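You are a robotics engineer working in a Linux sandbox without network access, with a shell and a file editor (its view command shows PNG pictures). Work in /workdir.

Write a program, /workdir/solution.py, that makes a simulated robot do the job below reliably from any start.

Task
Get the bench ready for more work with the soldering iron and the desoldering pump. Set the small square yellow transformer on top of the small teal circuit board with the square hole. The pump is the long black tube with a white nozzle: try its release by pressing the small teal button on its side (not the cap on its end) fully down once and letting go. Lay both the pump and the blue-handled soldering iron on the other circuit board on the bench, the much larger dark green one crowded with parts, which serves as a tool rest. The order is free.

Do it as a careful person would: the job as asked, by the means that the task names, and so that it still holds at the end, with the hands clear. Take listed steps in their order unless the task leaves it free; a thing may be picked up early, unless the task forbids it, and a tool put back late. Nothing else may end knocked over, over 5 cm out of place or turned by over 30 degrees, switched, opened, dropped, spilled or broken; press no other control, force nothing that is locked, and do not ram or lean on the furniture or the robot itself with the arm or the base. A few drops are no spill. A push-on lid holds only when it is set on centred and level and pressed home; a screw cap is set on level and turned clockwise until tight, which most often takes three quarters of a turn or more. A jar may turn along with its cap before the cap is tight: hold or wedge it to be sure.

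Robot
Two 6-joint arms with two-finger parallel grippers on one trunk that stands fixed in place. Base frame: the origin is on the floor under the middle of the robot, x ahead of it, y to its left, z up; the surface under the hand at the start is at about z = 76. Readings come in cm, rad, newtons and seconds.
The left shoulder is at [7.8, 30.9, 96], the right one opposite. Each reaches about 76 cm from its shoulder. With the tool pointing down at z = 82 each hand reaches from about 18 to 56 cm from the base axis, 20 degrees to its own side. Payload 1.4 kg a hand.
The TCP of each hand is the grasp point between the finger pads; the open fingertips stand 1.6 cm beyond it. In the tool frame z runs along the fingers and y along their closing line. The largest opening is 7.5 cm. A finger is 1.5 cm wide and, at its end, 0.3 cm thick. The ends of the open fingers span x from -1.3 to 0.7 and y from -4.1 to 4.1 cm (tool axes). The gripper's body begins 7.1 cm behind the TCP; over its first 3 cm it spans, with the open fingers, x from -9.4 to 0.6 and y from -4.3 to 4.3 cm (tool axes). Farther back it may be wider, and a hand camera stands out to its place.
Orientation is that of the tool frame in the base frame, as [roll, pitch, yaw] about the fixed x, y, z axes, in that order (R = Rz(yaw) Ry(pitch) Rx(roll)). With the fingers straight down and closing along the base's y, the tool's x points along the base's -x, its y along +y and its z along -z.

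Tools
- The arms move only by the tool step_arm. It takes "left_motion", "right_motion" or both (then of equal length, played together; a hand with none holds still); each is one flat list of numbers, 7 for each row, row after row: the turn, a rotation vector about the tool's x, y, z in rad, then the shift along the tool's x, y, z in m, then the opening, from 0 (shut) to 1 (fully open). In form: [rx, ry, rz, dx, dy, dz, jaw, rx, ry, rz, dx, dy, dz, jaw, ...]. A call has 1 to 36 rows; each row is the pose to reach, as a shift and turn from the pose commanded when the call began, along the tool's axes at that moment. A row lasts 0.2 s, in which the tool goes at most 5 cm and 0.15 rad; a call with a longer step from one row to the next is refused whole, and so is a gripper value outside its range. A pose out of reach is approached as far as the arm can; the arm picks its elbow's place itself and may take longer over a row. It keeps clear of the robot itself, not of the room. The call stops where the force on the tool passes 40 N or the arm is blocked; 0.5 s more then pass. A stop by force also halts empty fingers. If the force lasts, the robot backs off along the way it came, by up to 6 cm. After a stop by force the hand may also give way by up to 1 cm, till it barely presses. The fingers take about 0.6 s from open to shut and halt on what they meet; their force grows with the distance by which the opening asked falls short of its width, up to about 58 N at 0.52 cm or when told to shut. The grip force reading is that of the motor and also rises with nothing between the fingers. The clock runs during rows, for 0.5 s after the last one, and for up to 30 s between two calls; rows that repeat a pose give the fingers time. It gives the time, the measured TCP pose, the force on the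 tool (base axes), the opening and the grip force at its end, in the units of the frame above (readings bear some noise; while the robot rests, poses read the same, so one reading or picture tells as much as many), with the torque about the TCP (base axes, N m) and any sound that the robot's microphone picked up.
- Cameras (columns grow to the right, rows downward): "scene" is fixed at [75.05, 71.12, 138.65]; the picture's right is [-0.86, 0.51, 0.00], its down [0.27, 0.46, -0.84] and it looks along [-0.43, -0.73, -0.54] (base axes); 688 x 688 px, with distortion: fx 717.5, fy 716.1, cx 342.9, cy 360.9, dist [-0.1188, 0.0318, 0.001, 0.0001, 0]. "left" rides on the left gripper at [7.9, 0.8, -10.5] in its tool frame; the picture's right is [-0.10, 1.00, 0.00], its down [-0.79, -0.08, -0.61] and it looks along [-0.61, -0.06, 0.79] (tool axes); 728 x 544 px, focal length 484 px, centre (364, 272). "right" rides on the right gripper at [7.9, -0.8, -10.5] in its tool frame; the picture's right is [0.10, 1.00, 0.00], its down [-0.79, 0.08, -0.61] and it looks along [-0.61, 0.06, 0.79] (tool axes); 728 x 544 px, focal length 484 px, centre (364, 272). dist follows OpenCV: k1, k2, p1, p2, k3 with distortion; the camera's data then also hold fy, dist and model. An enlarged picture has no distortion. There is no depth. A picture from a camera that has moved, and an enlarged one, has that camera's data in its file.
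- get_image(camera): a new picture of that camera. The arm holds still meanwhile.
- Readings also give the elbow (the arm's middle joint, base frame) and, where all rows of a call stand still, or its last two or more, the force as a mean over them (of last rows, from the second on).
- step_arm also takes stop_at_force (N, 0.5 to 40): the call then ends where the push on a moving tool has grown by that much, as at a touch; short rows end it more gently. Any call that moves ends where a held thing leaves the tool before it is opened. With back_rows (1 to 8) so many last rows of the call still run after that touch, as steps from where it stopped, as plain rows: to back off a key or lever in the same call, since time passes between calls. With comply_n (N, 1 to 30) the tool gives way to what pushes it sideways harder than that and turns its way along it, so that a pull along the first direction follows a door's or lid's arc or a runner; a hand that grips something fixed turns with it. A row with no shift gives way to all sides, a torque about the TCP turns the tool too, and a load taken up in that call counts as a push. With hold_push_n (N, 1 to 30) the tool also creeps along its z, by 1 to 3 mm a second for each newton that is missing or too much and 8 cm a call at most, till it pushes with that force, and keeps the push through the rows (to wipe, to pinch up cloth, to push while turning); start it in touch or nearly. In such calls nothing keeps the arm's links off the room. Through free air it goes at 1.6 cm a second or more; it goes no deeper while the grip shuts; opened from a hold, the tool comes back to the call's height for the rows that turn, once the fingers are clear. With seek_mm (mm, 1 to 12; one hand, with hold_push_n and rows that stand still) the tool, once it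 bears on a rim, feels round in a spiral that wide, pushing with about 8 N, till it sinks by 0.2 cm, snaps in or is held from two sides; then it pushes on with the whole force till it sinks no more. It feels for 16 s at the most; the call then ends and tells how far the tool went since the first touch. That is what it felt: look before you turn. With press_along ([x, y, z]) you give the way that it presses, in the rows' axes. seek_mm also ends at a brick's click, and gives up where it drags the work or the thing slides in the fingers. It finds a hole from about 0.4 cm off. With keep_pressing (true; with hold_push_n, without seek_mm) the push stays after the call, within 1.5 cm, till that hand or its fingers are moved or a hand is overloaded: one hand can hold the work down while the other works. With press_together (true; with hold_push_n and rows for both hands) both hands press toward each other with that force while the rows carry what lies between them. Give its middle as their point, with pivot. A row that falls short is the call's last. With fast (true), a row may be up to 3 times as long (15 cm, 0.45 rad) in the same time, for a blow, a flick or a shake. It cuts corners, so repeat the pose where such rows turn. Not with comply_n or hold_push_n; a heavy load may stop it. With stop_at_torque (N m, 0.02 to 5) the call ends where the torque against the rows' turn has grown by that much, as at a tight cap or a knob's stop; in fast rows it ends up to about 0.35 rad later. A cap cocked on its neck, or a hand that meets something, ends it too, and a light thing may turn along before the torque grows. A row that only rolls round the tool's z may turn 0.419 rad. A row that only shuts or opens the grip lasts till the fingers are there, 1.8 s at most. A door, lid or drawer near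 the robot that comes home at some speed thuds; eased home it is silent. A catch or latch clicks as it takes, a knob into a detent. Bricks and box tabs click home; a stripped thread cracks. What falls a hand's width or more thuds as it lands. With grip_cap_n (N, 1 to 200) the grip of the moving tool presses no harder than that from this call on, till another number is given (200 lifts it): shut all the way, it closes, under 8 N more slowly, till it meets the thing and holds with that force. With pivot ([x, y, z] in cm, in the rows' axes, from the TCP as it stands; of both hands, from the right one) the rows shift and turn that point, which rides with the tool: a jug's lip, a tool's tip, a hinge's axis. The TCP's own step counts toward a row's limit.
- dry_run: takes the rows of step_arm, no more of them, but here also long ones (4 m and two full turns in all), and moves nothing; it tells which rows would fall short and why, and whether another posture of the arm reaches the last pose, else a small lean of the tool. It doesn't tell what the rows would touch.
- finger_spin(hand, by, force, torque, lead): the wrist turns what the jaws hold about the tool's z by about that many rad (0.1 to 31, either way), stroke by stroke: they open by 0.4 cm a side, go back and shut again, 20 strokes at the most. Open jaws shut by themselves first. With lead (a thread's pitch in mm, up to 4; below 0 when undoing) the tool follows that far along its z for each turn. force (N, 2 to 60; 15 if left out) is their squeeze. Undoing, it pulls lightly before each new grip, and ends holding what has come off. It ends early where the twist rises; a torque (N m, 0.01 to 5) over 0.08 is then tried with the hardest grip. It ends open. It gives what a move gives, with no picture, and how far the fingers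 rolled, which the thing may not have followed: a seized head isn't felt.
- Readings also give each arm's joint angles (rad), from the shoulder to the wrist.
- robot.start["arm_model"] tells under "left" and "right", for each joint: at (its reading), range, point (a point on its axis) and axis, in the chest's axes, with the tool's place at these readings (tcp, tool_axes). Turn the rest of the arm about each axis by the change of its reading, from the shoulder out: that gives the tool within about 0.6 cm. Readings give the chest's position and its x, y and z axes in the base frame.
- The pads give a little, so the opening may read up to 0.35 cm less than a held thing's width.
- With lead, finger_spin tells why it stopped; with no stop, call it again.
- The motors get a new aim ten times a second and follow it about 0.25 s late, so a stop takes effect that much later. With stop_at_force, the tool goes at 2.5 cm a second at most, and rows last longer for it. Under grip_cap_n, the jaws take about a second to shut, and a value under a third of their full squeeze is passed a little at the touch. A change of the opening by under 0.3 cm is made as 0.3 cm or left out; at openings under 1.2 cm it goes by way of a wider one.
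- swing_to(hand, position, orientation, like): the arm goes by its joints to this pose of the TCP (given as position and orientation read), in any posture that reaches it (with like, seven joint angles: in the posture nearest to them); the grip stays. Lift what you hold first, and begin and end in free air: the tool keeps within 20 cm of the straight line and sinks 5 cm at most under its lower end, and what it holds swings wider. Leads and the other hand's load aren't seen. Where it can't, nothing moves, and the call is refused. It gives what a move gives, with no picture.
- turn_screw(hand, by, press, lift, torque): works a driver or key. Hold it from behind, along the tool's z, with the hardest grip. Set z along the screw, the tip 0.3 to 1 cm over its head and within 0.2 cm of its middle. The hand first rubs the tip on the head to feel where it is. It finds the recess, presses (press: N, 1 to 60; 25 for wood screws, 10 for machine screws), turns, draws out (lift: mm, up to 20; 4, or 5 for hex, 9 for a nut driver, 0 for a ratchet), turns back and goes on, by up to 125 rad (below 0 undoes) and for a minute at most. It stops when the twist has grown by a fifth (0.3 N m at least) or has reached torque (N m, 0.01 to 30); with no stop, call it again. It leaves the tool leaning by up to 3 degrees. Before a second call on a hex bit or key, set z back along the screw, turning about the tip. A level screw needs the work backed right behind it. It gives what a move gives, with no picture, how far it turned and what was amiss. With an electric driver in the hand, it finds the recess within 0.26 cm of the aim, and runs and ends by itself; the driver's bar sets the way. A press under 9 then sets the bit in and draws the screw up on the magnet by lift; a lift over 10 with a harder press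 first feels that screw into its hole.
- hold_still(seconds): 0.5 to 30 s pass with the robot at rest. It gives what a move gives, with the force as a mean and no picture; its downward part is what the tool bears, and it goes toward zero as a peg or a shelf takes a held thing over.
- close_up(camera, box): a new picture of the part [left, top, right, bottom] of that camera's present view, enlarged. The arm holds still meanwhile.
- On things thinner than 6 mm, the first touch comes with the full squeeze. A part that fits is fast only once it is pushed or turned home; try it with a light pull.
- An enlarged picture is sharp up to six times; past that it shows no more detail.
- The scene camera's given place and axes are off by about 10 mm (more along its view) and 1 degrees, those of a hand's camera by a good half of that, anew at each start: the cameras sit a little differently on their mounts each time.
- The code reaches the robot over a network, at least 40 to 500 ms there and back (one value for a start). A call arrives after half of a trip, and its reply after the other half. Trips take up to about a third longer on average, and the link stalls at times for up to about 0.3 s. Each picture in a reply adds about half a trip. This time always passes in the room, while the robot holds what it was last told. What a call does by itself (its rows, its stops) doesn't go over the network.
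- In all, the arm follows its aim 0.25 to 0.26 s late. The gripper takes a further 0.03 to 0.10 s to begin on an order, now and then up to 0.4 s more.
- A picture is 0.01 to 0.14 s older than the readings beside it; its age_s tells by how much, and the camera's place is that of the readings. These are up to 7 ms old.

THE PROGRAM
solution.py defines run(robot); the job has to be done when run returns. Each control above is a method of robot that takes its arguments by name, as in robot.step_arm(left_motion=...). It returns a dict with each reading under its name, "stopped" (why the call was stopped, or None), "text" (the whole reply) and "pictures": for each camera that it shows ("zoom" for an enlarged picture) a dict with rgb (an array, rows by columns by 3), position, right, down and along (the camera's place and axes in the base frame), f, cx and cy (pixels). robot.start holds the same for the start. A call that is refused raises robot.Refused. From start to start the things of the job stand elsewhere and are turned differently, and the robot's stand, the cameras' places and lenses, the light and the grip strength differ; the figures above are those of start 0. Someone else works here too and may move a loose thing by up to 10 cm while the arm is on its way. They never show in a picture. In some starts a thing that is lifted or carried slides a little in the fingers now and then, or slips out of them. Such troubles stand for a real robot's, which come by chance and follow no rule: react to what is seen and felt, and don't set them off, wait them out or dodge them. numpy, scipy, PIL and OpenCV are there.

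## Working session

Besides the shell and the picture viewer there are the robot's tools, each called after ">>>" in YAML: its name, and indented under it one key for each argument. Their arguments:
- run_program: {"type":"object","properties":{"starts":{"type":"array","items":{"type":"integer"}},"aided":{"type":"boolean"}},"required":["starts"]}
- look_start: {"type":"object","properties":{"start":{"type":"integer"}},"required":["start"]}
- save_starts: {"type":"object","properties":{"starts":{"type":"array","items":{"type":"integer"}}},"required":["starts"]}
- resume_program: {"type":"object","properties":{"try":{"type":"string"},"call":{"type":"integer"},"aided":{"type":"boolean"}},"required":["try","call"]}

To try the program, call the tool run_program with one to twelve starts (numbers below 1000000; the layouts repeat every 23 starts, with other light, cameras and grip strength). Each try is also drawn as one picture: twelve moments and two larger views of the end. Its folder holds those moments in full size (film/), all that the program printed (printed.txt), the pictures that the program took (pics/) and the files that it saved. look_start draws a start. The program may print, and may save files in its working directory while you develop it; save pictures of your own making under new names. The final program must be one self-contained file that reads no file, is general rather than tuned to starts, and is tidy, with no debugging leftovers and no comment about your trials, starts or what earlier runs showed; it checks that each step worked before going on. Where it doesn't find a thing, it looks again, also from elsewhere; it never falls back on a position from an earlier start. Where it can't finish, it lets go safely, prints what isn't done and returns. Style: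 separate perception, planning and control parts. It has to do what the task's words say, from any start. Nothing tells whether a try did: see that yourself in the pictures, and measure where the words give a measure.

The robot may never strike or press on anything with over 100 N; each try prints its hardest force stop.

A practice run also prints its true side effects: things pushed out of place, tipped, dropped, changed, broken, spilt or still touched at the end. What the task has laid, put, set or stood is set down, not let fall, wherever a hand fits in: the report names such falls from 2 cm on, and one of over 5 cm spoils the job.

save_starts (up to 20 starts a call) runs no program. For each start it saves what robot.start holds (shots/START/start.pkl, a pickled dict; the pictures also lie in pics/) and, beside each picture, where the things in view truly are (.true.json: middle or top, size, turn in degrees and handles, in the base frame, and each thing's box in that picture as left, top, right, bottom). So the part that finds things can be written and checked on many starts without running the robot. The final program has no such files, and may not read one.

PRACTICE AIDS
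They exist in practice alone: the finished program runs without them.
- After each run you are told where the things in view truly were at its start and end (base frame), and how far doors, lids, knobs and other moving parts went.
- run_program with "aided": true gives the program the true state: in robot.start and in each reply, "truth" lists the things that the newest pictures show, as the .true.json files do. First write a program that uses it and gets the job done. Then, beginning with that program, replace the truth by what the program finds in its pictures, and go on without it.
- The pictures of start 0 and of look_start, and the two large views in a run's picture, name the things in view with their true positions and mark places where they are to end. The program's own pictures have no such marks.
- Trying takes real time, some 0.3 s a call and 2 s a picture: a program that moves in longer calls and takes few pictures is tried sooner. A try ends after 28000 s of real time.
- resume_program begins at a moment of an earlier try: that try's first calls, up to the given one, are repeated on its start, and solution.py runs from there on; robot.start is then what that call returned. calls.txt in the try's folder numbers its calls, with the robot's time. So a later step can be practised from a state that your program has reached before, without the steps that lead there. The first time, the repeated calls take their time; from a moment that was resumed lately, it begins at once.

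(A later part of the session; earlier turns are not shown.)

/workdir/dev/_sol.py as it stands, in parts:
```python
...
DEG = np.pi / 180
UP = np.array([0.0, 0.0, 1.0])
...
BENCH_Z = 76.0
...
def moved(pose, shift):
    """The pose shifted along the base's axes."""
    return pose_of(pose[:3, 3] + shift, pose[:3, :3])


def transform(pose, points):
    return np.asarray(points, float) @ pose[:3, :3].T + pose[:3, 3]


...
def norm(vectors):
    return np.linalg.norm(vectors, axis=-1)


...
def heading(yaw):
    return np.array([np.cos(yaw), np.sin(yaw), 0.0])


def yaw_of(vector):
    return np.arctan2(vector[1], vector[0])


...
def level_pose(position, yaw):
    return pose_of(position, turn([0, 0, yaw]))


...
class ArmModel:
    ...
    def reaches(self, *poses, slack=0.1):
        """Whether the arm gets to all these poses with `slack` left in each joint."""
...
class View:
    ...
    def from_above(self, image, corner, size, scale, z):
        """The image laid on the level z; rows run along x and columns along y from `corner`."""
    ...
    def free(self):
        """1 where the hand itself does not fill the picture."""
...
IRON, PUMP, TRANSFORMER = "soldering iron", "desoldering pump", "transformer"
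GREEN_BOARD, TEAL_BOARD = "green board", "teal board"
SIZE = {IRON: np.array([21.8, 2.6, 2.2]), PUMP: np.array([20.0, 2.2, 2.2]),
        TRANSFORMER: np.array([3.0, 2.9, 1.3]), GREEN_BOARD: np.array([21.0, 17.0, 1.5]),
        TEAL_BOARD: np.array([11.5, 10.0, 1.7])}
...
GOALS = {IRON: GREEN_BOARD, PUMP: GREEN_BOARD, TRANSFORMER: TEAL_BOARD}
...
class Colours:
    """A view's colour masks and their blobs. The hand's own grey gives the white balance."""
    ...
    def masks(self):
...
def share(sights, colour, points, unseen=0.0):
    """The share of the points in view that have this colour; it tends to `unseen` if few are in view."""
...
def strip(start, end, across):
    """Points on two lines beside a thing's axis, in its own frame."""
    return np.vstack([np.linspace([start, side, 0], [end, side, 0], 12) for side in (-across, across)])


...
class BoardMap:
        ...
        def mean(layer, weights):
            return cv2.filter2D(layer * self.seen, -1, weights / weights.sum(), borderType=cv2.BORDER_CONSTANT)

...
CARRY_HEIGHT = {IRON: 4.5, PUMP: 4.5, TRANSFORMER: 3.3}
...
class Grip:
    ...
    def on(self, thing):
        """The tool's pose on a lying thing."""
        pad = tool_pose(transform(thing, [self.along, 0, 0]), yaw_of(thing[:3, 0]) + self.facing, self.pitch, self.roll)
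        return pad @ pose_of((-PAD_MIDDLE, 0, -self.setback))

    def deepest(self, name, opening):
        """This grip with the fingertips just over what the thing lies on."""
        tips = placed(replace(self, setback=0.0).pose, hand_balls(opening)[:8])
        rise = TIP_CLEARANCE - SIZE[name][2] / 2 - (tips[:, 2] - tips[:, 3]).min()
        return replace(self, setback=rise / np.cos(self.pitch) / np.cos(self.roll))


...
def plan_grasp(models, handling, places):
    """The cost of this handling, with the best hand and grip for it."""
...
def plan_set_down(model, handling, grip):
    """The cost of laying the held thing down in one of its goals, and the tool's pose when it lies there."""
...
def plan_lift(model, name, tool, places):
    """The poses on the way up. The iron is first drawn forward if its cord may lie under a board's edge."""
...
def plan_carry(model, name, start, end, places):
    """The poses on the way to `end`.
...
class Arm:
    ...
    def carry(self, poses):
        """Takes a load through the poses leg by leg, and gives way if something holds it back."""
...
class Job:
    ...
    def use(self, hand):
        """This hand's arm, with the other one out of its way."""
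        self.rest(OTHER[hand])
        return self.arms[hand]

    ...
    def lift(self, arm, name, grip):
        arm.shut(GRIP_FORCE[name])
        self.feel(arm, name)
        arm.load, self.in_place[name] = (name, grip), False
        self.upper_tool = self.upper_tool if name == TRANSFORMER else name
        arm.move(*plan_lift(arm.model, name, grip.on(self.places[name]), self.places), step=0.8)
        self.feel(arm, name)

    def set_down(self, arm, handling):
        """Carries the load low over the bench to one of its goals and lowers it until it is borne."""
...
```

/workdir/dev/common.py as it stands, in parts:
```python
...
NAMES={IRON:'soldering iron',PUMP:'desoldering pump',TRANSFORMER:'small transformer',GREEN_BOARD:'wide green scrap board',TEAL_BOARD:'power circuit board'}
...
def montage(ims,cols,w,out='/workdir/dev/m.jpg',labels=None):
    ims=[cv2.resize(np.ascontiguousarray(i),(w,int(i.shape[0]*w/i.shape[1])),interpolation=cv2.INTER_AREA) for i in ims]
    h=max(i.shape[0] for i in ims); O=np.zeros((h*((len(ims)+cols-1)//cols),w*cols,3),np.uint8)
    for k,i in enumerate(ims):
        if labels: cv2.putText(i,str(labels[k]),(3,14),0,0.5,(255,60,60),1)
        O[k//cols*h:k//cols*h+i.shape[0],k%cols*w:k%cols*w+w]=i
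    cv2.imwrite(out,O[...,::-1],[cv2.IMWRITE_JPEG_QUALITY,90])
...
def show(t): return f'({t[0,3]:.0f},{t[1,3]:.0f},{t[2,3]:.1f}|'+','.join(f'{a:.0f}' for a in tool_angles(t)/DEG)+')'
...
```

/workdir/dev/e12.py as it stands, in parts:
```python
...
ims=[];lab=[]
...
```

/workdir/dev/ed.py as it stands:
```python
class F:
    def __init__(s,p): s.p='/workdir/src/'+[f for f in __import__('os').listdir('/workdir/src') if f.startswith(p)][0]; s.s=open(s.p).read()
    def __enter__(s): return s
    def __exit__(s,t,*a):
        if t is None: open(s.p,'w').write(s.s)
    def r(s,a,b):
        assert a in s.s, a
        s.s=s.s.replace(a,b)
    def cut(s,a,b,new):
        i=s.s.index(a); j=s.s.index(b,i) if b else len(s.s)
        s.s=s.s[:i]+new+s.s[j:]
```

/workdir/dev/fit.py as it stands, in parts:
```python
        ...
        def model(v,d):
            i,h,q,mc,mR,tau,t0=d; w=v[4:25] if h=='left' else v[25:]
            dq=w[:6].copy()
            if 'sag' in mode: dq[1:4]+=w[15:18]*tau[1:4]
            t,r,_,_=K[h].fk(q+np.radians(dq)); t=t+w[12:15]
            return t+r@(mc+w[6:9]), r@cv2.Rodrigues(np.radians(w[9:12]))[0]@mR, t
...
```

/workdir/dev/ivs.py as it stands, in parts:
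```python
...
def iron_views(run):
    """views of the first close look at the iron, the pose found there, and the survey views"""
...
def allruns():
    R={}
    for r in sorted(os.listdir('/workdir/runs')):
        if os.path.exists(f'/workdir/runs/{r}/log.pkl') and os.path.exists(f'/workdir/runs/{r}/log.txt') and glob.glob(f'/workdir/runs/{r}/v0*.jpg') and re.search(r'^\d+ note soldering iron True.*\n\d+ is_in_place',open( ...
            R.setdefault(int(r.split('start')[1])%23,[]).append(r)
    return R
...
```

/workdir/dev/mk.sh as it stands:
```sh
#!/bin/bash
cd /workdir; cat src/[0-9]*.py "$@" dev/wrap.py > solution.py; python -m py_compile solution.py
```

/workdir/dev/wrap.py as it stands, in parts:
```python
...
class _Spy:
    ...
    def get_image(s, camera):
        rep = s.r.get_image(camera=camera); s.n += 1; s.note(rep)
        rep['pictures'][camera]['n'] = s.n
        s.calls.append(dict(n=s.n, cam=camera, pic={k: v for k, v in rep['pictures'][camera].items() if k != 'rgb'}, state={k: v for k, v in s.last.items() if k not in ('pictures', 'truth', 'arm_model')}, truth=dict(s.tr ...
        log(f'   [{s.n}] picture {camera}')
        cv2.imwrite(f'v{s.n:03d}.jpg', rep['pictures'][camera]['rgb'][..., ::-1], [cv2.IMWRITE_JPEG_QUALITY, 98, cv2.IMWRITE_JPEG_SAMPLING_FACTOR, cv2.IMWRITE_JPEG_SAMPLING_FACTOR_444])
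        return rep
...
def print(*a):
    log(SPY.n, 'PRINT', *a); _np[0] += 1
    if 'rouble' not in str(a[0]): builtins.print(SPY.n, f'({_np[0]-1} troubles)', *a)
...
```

View /workdir/dev/m.jpg

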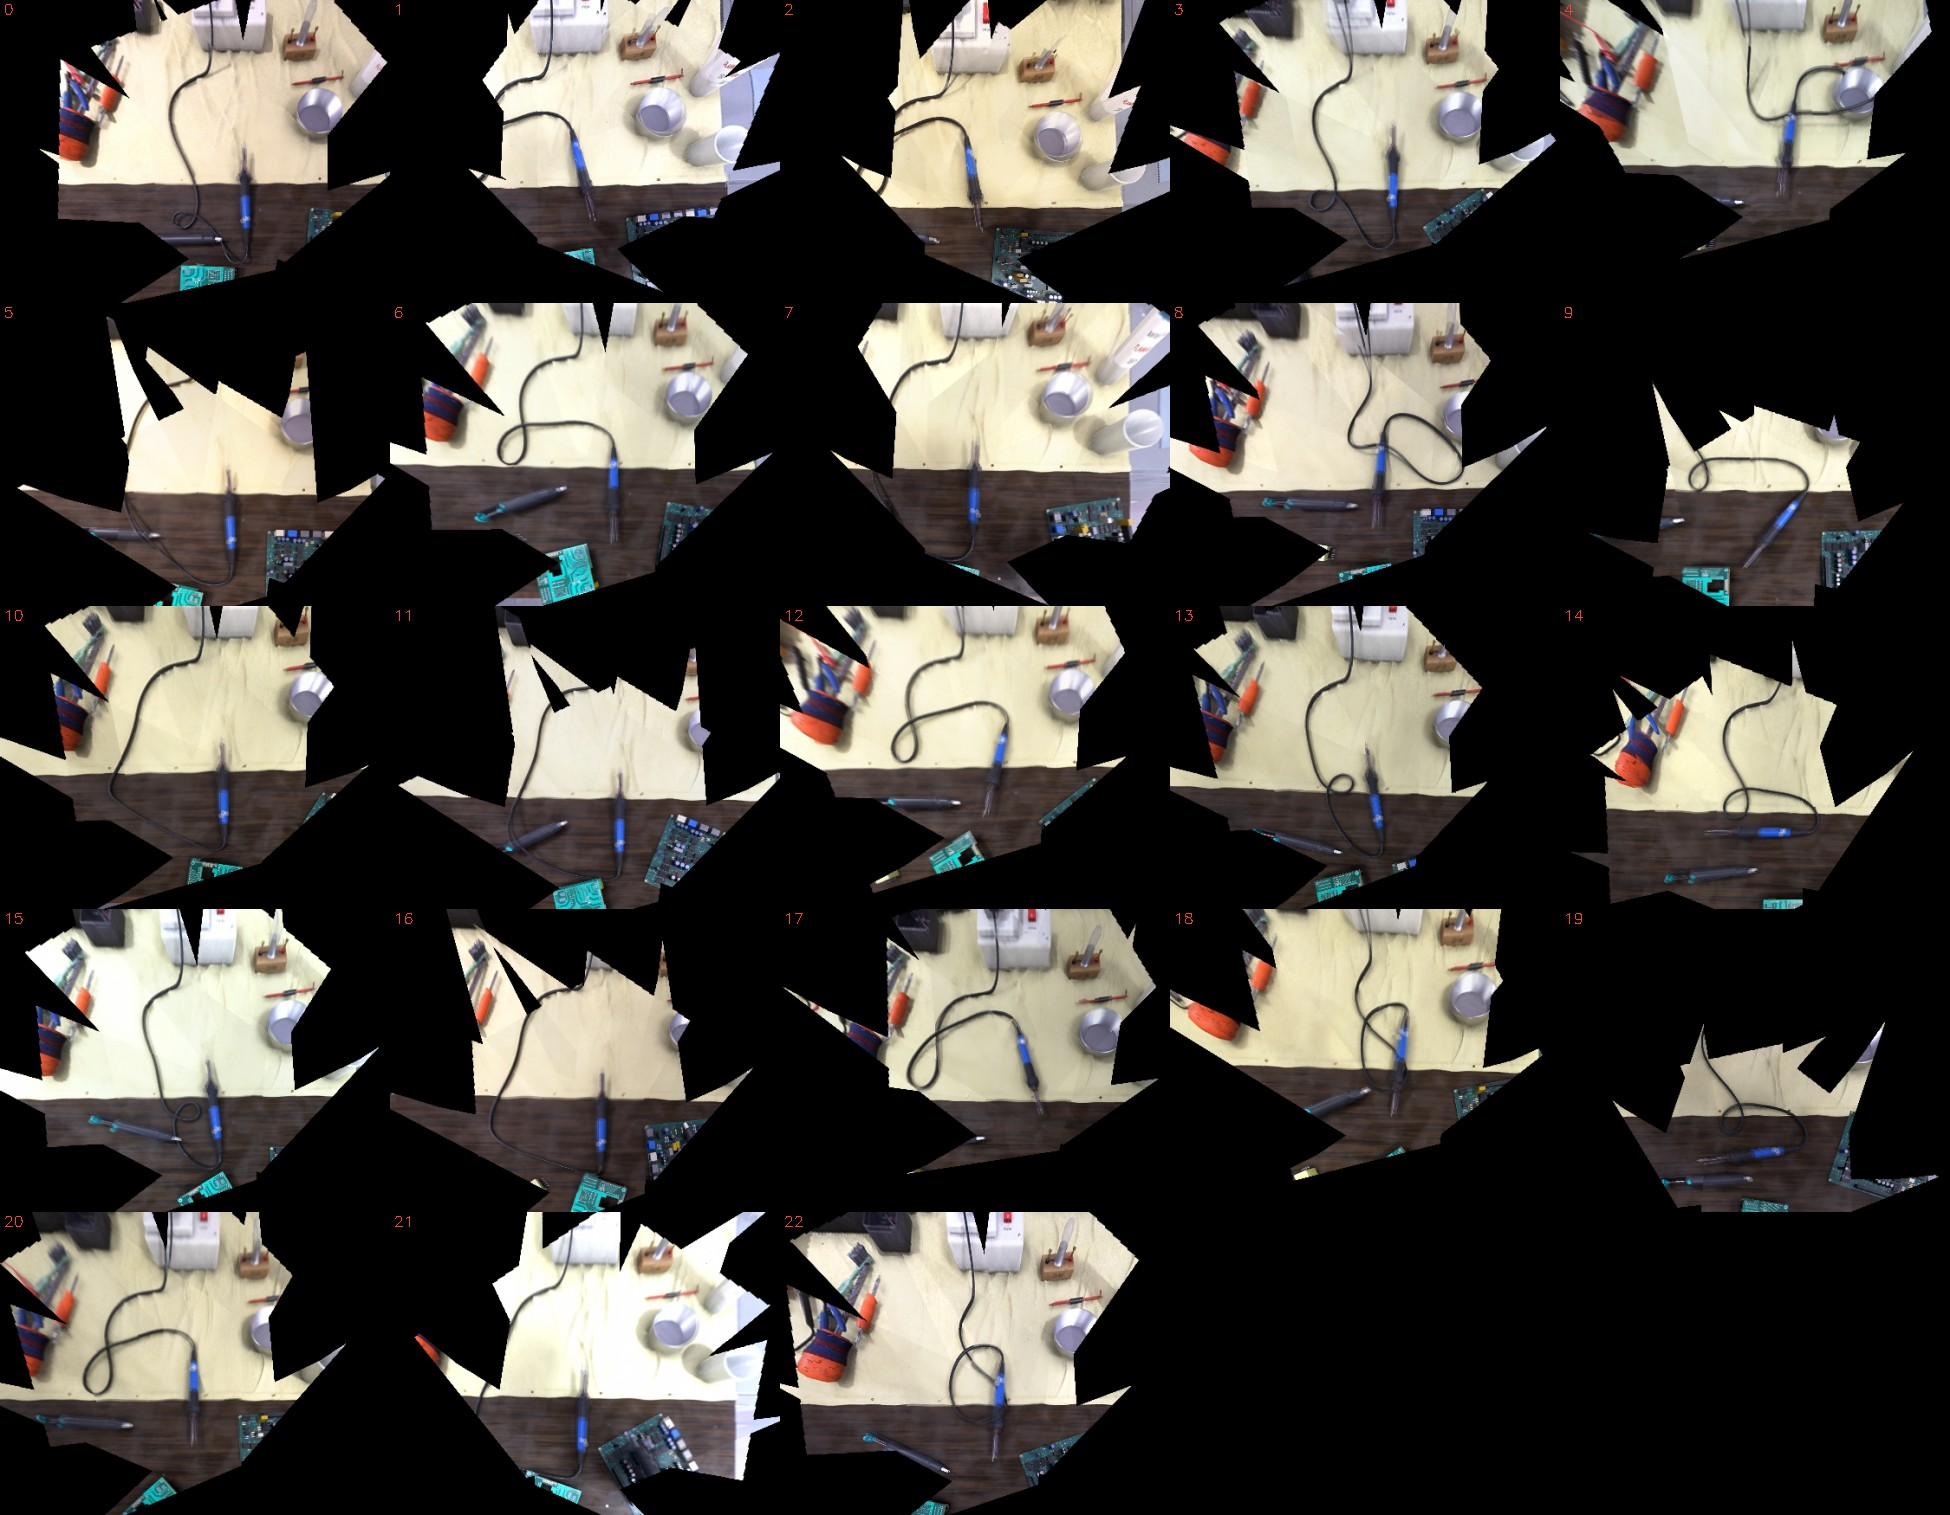

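```bash
cd /workdir && sed -n 76,135p src/30_find.py; grep -n "def carry" -A32 src/50_control.py
```

```text
        ground = cv2.morphologyEx(self.masks["ground"], cv2.MORPH_OPEN, disc(1))
        outside, inside = (np.minimum(cv2.distanceTransform(mask, cv2.DIST_L2, 5), 99) for mask in (1 - ground, ground))
        return outside - inside

    def blobs(self, colour, close=0, open_=1):
        if (colour, close, open_) not in self.found:
            mask = cv2.morphologyEx(self.masks[colour], cv2.MORPH_CLOSE, disc(close))
            mask = cv2.morphologyEx(mask, cv2.MORPH_OPEN, disc(open_)) & self.view.free
            inner = cv2.erode(self.view.free, disc(2), borderValue=0)
            blobs = []
            for contour in cv2.findContours(mask, cv2.RETR_LIST, cv2.CHAIN_APPROX_NONE)[0]:
                moments, outline = cv2.moments(contour), contour[:, 0]
                if moments["m00"] > 8 and cv2.contourArea(contour, True) < 0:
                    middle = np.array([moments["m10"], moments["m01"]]) / moments["m00"]
                    cut = inner[outline[:, 1], outline[:, 0]] == 0
                    blobs.append(Blob(middle, moments["m00"] + len(outline) / 2, outline.astype(float), cut))
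            self.found[colour, close, open_] = blobs
        return self.found[colour, close, open_]

    def pixel_size(self, point):
        return max(transform(inverse(self.view.camera), point)[2], 1.0) / self.view.focal

    def sized(self, blobs, z, least, most):
        """The blobs that would be of this area (cm2) on the level z, with their places there."""
        places = [self.view.on_level(blob.middle, z) for blob in blobs]
        return [(blob, place) for blob, place in zip(blobs, places)
                if least < blob.area * self.pixel_size(place) ** 2 < most
                and norm(place - self.view.eye) < 55 and norm(place[:2]) < WORK_RADIUS]


def share(sights, colour, points, unseen=0.0):
    """The share of the points in view that have this colour; it tends to `unseen` if few are in view."""
    hits, seen = unseen, 1.0
    for sight in sights:
        pixels = sight.view.project(points)
        hits = hits + sample(sight.masks[colour], pixels).sum(axis=-1)
        seen = seen + sample(sight.view.free, pixels).sum(axis=-1)
    return hits / seen


def strip(start, end, across):
    """Points on two lines beside a thing's axis, in its own frame."""
    return np.vstack([np.linspace([start, side, 0], [end, side, 0], 12) for side in (-across, across)])


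def nudged(pose, change):
    """The pose shifted along the base's axes, turned about z, tipped, and rolled about its length."""
    across = unit(np.cross(UP, pose[:3, 0]))
    rotation = turn(UP * change[3]) @ turn(across * change[4]) @ pose[:3, :3] @ turn([change[5], 0, 0])
    return pose_of(pose[:3, 3] + change[:3], rotation)


def refine(guess, spread, misses):
    """The pose near `guess` that makes `misses` least; `spread` tells how far it may be off."""
    def weighed(change):
        miss = misses(nudged(guess, change * spread))
        return np.r_[miss * np.sqrt(2 / (1 + np.hypot(1, miss))), change]

    return nudged(guess, least_squares(weighed, np.zeros(6), max_nfev=30).x * spread)

84:    def carry(self, poses):
85-        """Takes a load through the poses leg by leg, and gives way if something holds it back."""
86-        way = self.way_through(poses, 1.6)
87-        for first in range(0, len(way) - 1, self.LEG_STEPS):
88-            gone = way[:first + self.LEG_STEPS + 1]
89-            self.follow(gone[first:])
90-            if separation(self.pose, self.model.true_pose(gone[-1]))[0] > self.MOST_DRAG:
91-                self.follow(gone[::-1][:2 * self.LEG_STEPS + 1])
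92-                raise HeldBack(f"something holds the {self.hand} hand back")
93-
94-    def settle(self, pose, tolerance):
95-        """Works off what is left between the hand and a pose close by, unless something is in the way."""
96-        for leniency in (1.0, 1.2, 1.5, 2.0):
97-            distance, angle = separation(self.pose, pose)
98-            if distance < leniency * tolerance and angle < leniency * 1.5 * DEG or self.force[2] > 6:
99-                break
100-            goal = self.model.way(self.angles, pose, 3.0)[-1]
101-            miss, lead = goal - self.angles, self.aim - self.angles
102-            lead = np.where(lead * miss > 0, lead, 0.8 * self.LAG * np.clip(miss / (0.05 * DEG), -1, 1))
103-            self.send([goal + lead] * 2)
104-        if separation(self.pose, pose)[0] > 0.7:
105-            raise StepFailed(f"something keeps the {self.hand} hand from its place")
106-
107-    def travel(self, pose):
108-        """Takes the empty hand to a pose in free air, drawing it up first if it is low."""
109-        self.move(plan_rise(self.model, self.pose), pose)
110-
111-    def lower(self, most):
112-        """Goes down in small steps until something bears the hand. Tells whether anything did."""
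113-        start = self.pose
114-        for depth in np.arange(0.4, most + self.BEARING_PUSH, 0.4):
115-            self.move(moved(start, -depth * UP))
116-            if self.pose[2, 3] > start[2, 3] - depth + self.BEARING_PUSH:
```

```bash
cd /workdir/dev && cp -r ../src src_v22 && cat > t.py <<'EOF'
from ed import F
with F('30') as f:
    f.r('''            "bench": (red > 1.08 * blue) & (red > 0.93 * green),
''','''            "bench": (red > 1.08 * blue) & (red > 0.93 * green),
            "steel": (green > 85) & (green < 235) & (blue > 0.96 * green) & (blue < 1.3 * red) & (red < 1.04 * blue),
''')
    f.r('''def is_in_place(name, places):''','''def trace_cord(sights, iron, length=24):
    """Points 1 cm apart along the cord from the iron's rear on, as far as it stands out from the ground."""
    points, yaw = [np.r_[transform(iron, IRON_REAR)[:2], BENCH_Z + 0.4]], yaw_of(-iron[:3, 0])
    for _ in range(length):
        yaws = yaw + np.linspace(-0.8, 0.8, 17)
        lines = points[-1] + np.array([np.outer(np.linspace(0.6, 2.0, 8), heading(way)) for way in yaws])
        shares = share(sights, "cord", lines)
        if shares.max() < 0.3:
            break
        yaw = np.average(yaws, weights=shares ** 4)
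        points.append(points[-1] + heading(yaw))
    return points


def find_snag(sights, places):
    """The place of a dish that stands between the cord and the green board, or None."""
    board = places[GREEN_BOARD][:3, 3]
    patches = np.array([transform(level_pose(point + 0.5 * UP, yaw_of(board - point)), strip(1.0, 7.0, 1.0))
                        for point in trace_cord(sights, places[IRON])])
    shares = share(sights, "steel", patches)
    return patches[shares.argmax()].mean(axis=0) if shares.max() > 0.3 else None


def is_in_place(name, places):''')
    f.r('''WHEEL = np.array([-6.0, 0, 0.7])
''','''WHEEL, IRON_REAR = np.array([-6.0, 0, 0.7]), np.array([-10.9, 0, 0])
''')
EOF
./py t.py; cat > snag.py <<'EOF'
from ivs import *
R=allruns(); ims=[];labs=[]
for k in sorted(R):
  out=[]
  for r in R[k]:
    M,vs,p,sv,T=iron_views(r)
    S=[Colours(v) for v in vs]
    t=T[NAMES[GREEN_BOARD]]; P={IRON:p,GREEN_BOARD:level_pose(t['centre'],t['yaw']*DEG)}
    pts=trace_cord(S,p); sn=find_snag(S,P)
    board=P[GREEN_BOARD][:3,3]
    patches = np.array([transform(level_pose(point + 0.5 * UP, yaw_of(board - point)), strip(1.0, 7.0, 1.0)) for point in pts])
    out.append(f'{len(pts)}:{share(S,"steel",patches).max():.2f}'+('' if sn is None else str(np.round(sn[:2]))))
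    if k==4 or r==R[k][-1]:
        acc=0
        for s in S:
            v=s.view; f=v.free[...,None].astype(np.float32)
            rgb=v.rgb.copy(); rgb[s.masks['steel']>0]=(255,0,255)
            acc=acc+v.from_above(np.dstack([rgb*f,f]),np.array([35,-40.]),(60,65),5,BENCH_Z+0.3)
        im=np.ascontiguousarray((acc[...,:3]/np.maximum(acc[...,3:],0.5)).astype(np.uint8))
        for q in pts: cv2.circle(im,(int((q[1]+40)*5),int((q[0]-35)*5)),2,(0,255,0),-1)
        ims.append(im[::-1,::-1]); labs.append(k)
  print(k,*out)
montage(ims,7,270,labels=labs)
EOF
./py snag.py
```

```text
0 25:0.08 25:0.04 25:0.00
1 19:0.02
2 18:0.03 18:0.04 21:0.07
3 25:0.00 25:0.02
4 18:0.64[ 79. -21.] 17:0.67[ 79. -21.] 17:0.61[ 79. -21.] 17:0.67[ 78. -21.] 17:0.66[ 79. -21.] 17:0.72[ 79. -20.] 17:0.59[ 79. -21.] 17:0.70[ 79. -20.] 17:0.73[ 79. -20.] 17:0.55[ 79. -21.] 17:0.68[ 79. -21.] 18:0.67[ 79. -21.]
5 25:0.02 25:0.02 25:0.03
6 25:0.00
7 25:0.00 17:0.00 16:0.00 25:0.00 16:0.00
8 25:0.00 25:0.00
9 25:0.00 25:0.00
10 25:0.03 25:0.00 25:0.00 25:0.03
11 25:0.06 25:0.05 25:0.06 25:0.02
12 25:0.00 25:0.00 25:0.00 25:0.00
13 25:0.04 25:0.04 25:0.04
14 25:0.00 25:0.00 25:0.00
15 25:0.00 25:0.00 25:0.04 25:0.04
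16 25:0.04 25:0.05 25:0.03 25:0.03 25:0.02 25:0.00
17 25:0.11 25:0.08
18 25:0.00 25:0.02 25:0.02 25:0.02 25:0.02 25:0.00 25:0.00 25:0.02 25:0.02
19 25:0.00 25:0.00
20 25:0.01 25:0.00 25:0.00
21 16:0.04 17:0.08
22 25:0.03 25:0.00 25:0.00 25:0.00 25:0.00 25:0.00
```

View /workdir/dev/m.jpg

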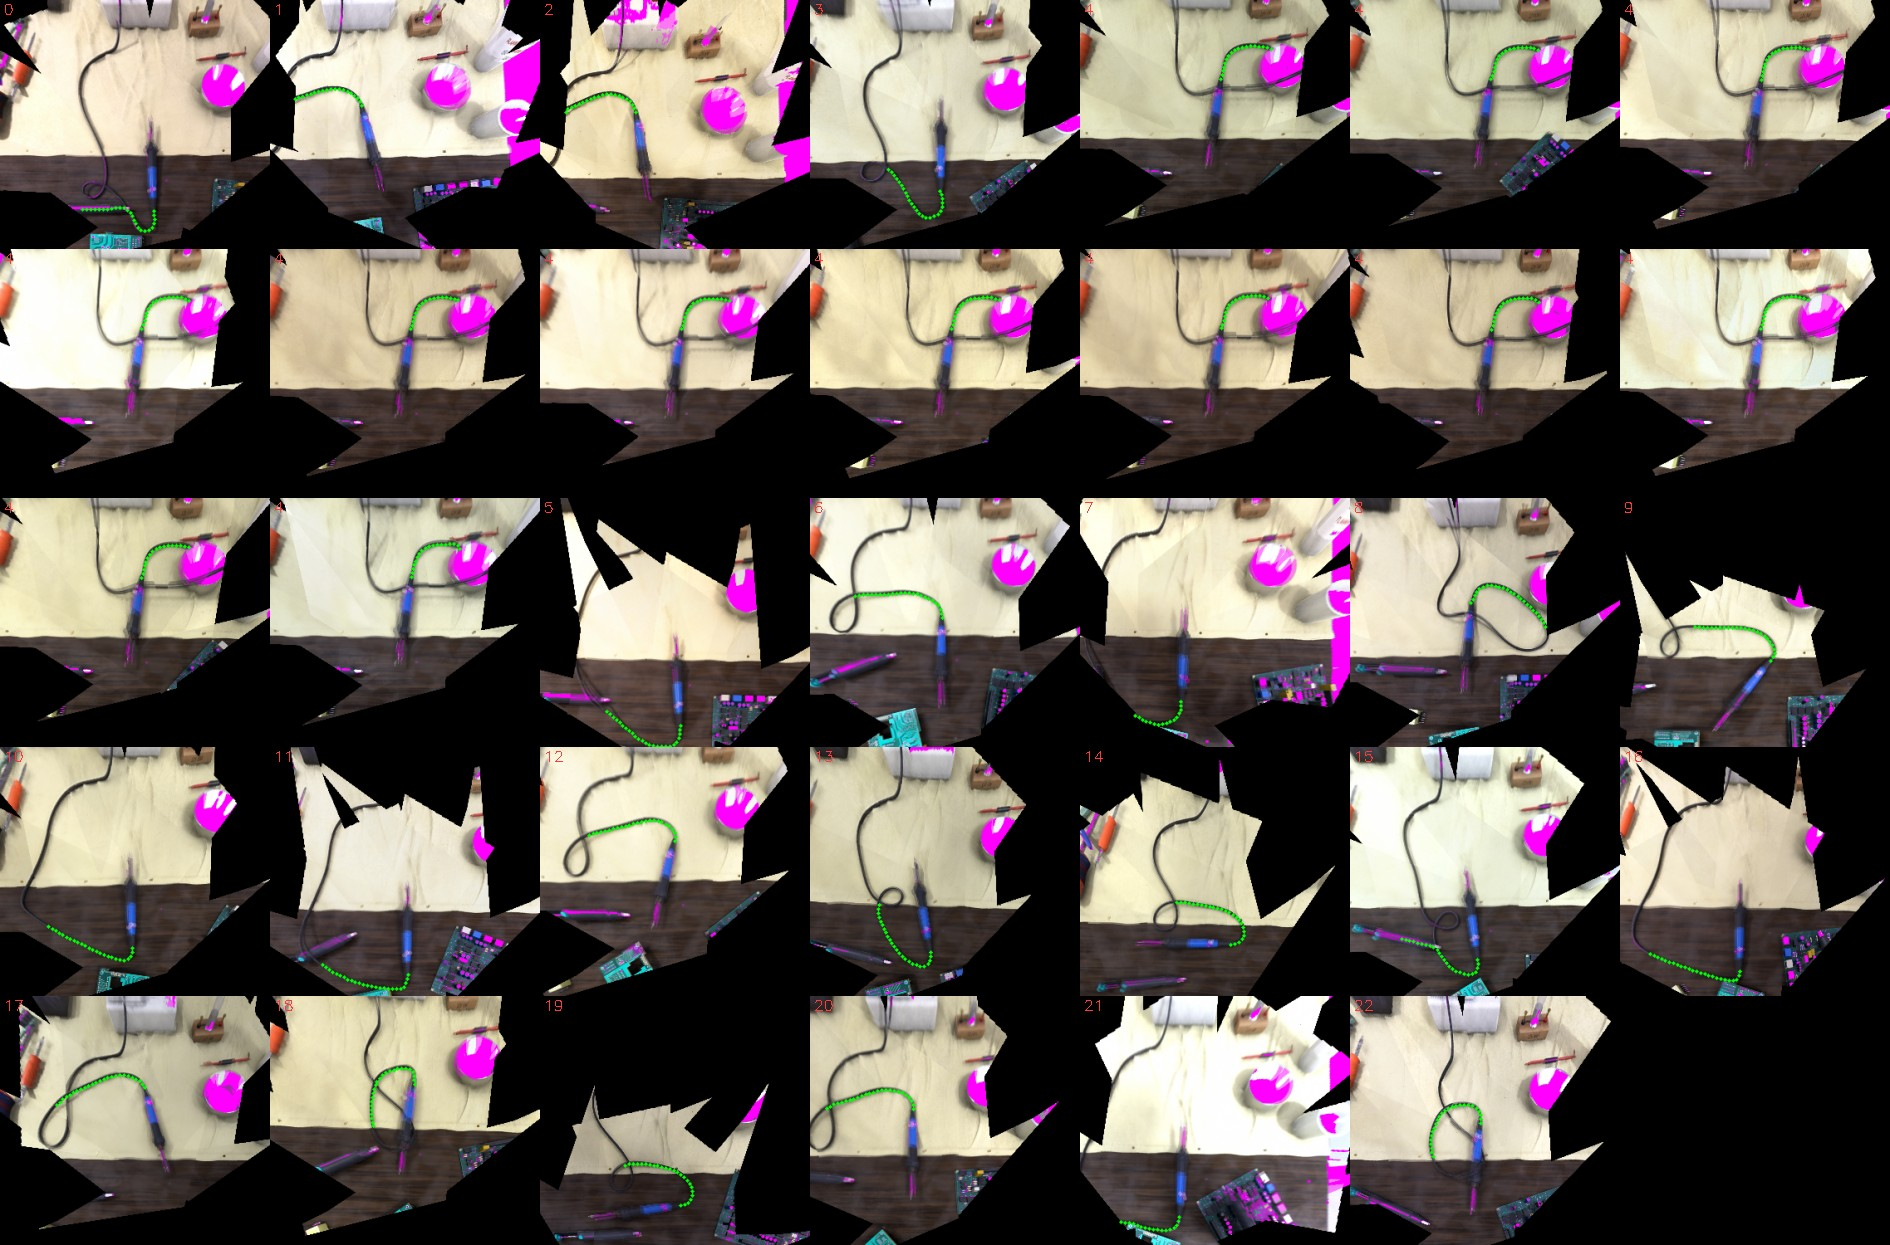

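```bash
cd /workdir/dev && cat > t.py <<'EOF'
from ed import F
with F('30') as f:
    f.r('''    board = places[GREEN_BOARD][:3, 3]
    patches = np.array([transform(level_pose(point + 0.5 * UP, yaw_of(board - point)), strip(1.0, 7.0, 1.0))
                        for point in trace_cord(sights, places[IRON])])
    shares = share(sights, "steel", patches)
    return patches[shares.argmax()].mean(axis=0) if shares.max() > 0.3 else None
''','''    board, patch = places[GREEN_BOARD][:3, 3], np.vstack([strip(1, 7, across) for across in (0.5, 1.5)]) + 0.5 * UP
    patches = np.array([transform(level_pose(point, yaw_of(board - point)), patch)
                        for point in trace_cord(sights, places[IRON])])
    spots = patches.mean(axis=1)
    shares = share(sights, "steel", patches) * (norm(spots - board) > SIZE[GREEN_BOARD][0])
    return spots[shares.argmax()] if shares.max() > 0.33 else None
''')
with F('40') as f:
    f.r('''RUN_IN = 9.0
''','''HOP_HEIGHT = 7.0
RUN_IN = 9.0
''')
    f.r('''def laying(name, places):''','''def plan_hop(model, start, end, iron, snag):
    """The poses on a way to `end` that takes the iron's rear high over a snag and so lifts the cord clear of it."""
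    over = moved(start, (snag - transform(iron, IRON_REAR)) * [1, 1, 0])
    line = model.line(over, end, 1.0)
    line = [moved(pose, HOP_HEIGHT * UP) for pose in line[:2 * len(line) // 3]
            if model.reaches(moved(pose, -CARRY_HEIGHT[IRON] * UP), moved(pose, HOP_HEIGHT * UP))]
    return line[:1] + line[-1:] + [end]


def laying(name, places):''')
with F('60') as f:
    f.r('''    def set_down(self, arm, handling):''','''    def set_down(self, arm, handling, snag=None):''')
    f.r('''        self.use(arm.hand).carry(plan_carry(arm.model, name, arm.pose, moved(tool, height * UP), self.places))
''','''        if snag is None:
            way = plan_carry(arm.model, name, arm.pose, moved(tool, height * UP), self.places)
        else:
            way = plan_hop(arm.model, arm.pose, moved(tool, height * UP), self.places[name], snag)
        self.use(arm.hand).carry(way)
''')
    f.r('''        self.lift(arm, handling.name, grip)
        try:
            self.set_down(arm, handling)
''','''        snag = find_snag(self.sights[IRON], self.places) if handling.name == IRON else None
        self.lift(arm, handling.name, grip)
        try:
            self.set_down(arm, handling, snag)
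''')
    f.r('''        self.snags = {name: [] for name in GOALS}''','''        self.pinches = {name: [] for name in GOALS}''')
    f.r('''abs(along - snag) / 2.5) for snag in self.snags[name])''','''abs(along - pinch) / 2.5) for pinch in self.pinches[name])''')
    f.r('''self.snags[handling.name].append''','''self.pinches[handling.name].append''')
EOF
./py t.py; sed -i 's/strip(1.0, 7.0, 1.0)) for point in pts/np.vstack([strip(1, 7, a) for a in (0.5, 1.5)])) for point in pts/' snag.py; ./py snag.py | cut -c1-260
cat > hop.py <<'EOF'
from ivs import *
for r in allruns()[4]:
    M,vs,p,sv,T=iron_views(r); S=[Colours(v) for v in vs]
    P={n:level_pose(T[k]['centre'],T[k]['yaw']*DEG) for n,k in NAMES.items()}; P[IRON]=p
    h=laying(IRON,P); c,hand,g=plan_grasp(M,h,P); g=g.deepest(IRON,2.25); m=M[hand]
    st=plan_lift(m,IRON,g.on(p),P)[-1]; end=moved(plan_set_down(m,h,g)[1],4.2*UP)
    t=time.time(); w=plan_hop(m,st,end,p,find_snag(S,P))
    print(r,hand,show(st),*[show(x) for x in w],round(time.time()-t,2))
EOF
./py hop.py
```

```text
0 25:0.06 25:0.23 25:0.20
1 19:0.01
2 18:0.04 18:0.06 21:0.04
3 25:0.01 25:0.01
4 18:0.66[ 79. -21.] 17:0.63[ 79. -21.] 17:0.57[ 79. -21.] 17:0.68[ 78. -21.] 17:0.65[ 79. -21.] 17:0.70[ 78. -21.] 17:0.58[ 79. -20.] 17:0.65[ 79. -21.] 17:0.76[ 78. -21.] 17:0.55[ 79. -21.] 17:0.64[ 79. -21.] 18:0.70[ 79. -21.]
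5 25:0.02 25:0.00 25:0.03
6 25:0.01
7 25:0.00 17:0.02 16:0.02 25:0.00 16:0.02
8 25:0.00 25:0.00
9 25:0.01 25:0.01
10 25:0.02 25:0.01 25:0.00 25:0.00
11 25:0.03 25:0.02 25:0.04 25:0.01
12 25:0.00 25:0.00 25:0.00 25:0.00
13 25:0.03 25:0.03 25:0.02
14 25:0.00 25:0.00 25:0.00
15 25:0.09 25:0.14 25:0.13 25:0.17
16 25:0.02 25:0.03 25:0.01 25:0.03 25:0.02 25:0.02
17 25:0.05 25:0.06
18 25:0.01 25:0.01 25:0.02 25:0.02 25:0.00 25:0.01 25:0.02 25:0.02 25:0.02
19 25:0.00 25:0.00
20 25:0.00 25:0.00 25:0.00
21 16:0.05 17:0.05
22 25:0.00 25:0.01 25:0.01 25:0.00 25:0.00 25:0.01
010_start4 right (63,-8,82.4|-6,40,5) (66,-21,89.4|-4,40,5) (52,-25,89.3|27,40,2) (44,-28,82.3|46,40,0) 0.13
012_start4 right (63,-8,82.4|-6,40,5) (66,-20,89.4|-3,40,5) (57,-25,89.3|27,40,2) (52,-27,82.3|45,40,0) 0.12
014_start27 right (63,-8,82.4|-6,40,5) (66,-20,89.4|-4,40,5) (52,-25,89.3|27,40,2) (44,-28,82.3|46,40,0) 0.13
018_start50 right (63,-8,82.4|-6,40,5) (65,-20,89.4|-4,40,5) (51,-25,89.3|29,40,2) (44,-28,82.3|46,40,0) 0.13
019_start1016 right (63,-8,82.4|-6,40,5) (65,-20,89.4|-4,40,5) (51,-25,89.3|29,40,2) (44,-28,82.3|46,40,0) 0.13
019_start1039 right (63,-8,82.4|-6,40,5) (65,-20,89.4|-4,40,5) (51,-25,89.3|29,40,2) (44,-28,82.3|46,40,0) 0.13
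019_start1062 right (63,-8,82.4|-6,40,5) (66,-19,89.4|-4,40,5) (52,-25,89.3|27,40,2) (44,-28,82.3|46,40,0) 0.13
019_start1085 right (63,-8,82.4|-6,40,5) (66,-20,89.4|-4,40,5) (52,-25,89.3|27,40,2) (44,-28,82.3|46,40,0) 0.13
027_start1108 right (63,-8,82.4|-6,40,5) (65,-20,89.4|-4,40,5) (51,-25,89.3|29,40,2) (44,-28,82.3|46,40,0) 0.13
027_start1131 right (63,-8,82.4|-6,40,5) (65,-20,89.4|-4,40,5) (51,-25,89.3|29,40,2) (44,-28,82.3|46,40,0) 0.13
027_start1154 right (63,-8,82.4|-6,40,5) (66,-21,89.4|-3,40,5) (55,-28,89.3|30,40,2) (50,-31,82.3|48,40,0) 0.12
027_start1177 right (63,-8,82.4|-6,40,5) (65,-20,89.4|-4,40,5) (51,-25,89.3|29,40,2) (44,-28,82.3|46,40,0) 0.13
```

```bash
cd /workdir/dev && sed -i 's/if shares.max() > 0.33 else None/if shares.max() > 0.4 else None/' ../src/30_find.py && cat > others.py <<'EOF'
_w = Job.work
def _work(self):
    first = {k: (t['centre'], t.get('yaw')) for k, t in SPY.truth.items() if 'centre' in t}
    _w(self); SPY.get_image('scene')
    for c in SPY.calls:
        for k, t in c['truth'].items():
            if 'centre' in t: first.setdefault(k, (t['centre'], t.get('yaw')))
    print('MOVED', *[f"{k}:{norm(np.subtract(t['centre'], first[k][0])):.1f}/{(t.get('yaw') or 0) - (first[k][1] or 0):.0f}" for k, t in SPY.truth.items()
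          if k in first and norm(np.subtract(t['centre'], first[k][0])) > 0.25 and not any(w in k for w in ('iron', 'pump', 'transformer'))])
Job.work = _work
_ph = plan_hop
def plan_hop(*a):
    print('HOP', np.round(a[-1][:2])); return _ph(*a)
EOF
cd .. && dev/mk.sh dev/others.py && echo ok
```

```text
ok
```

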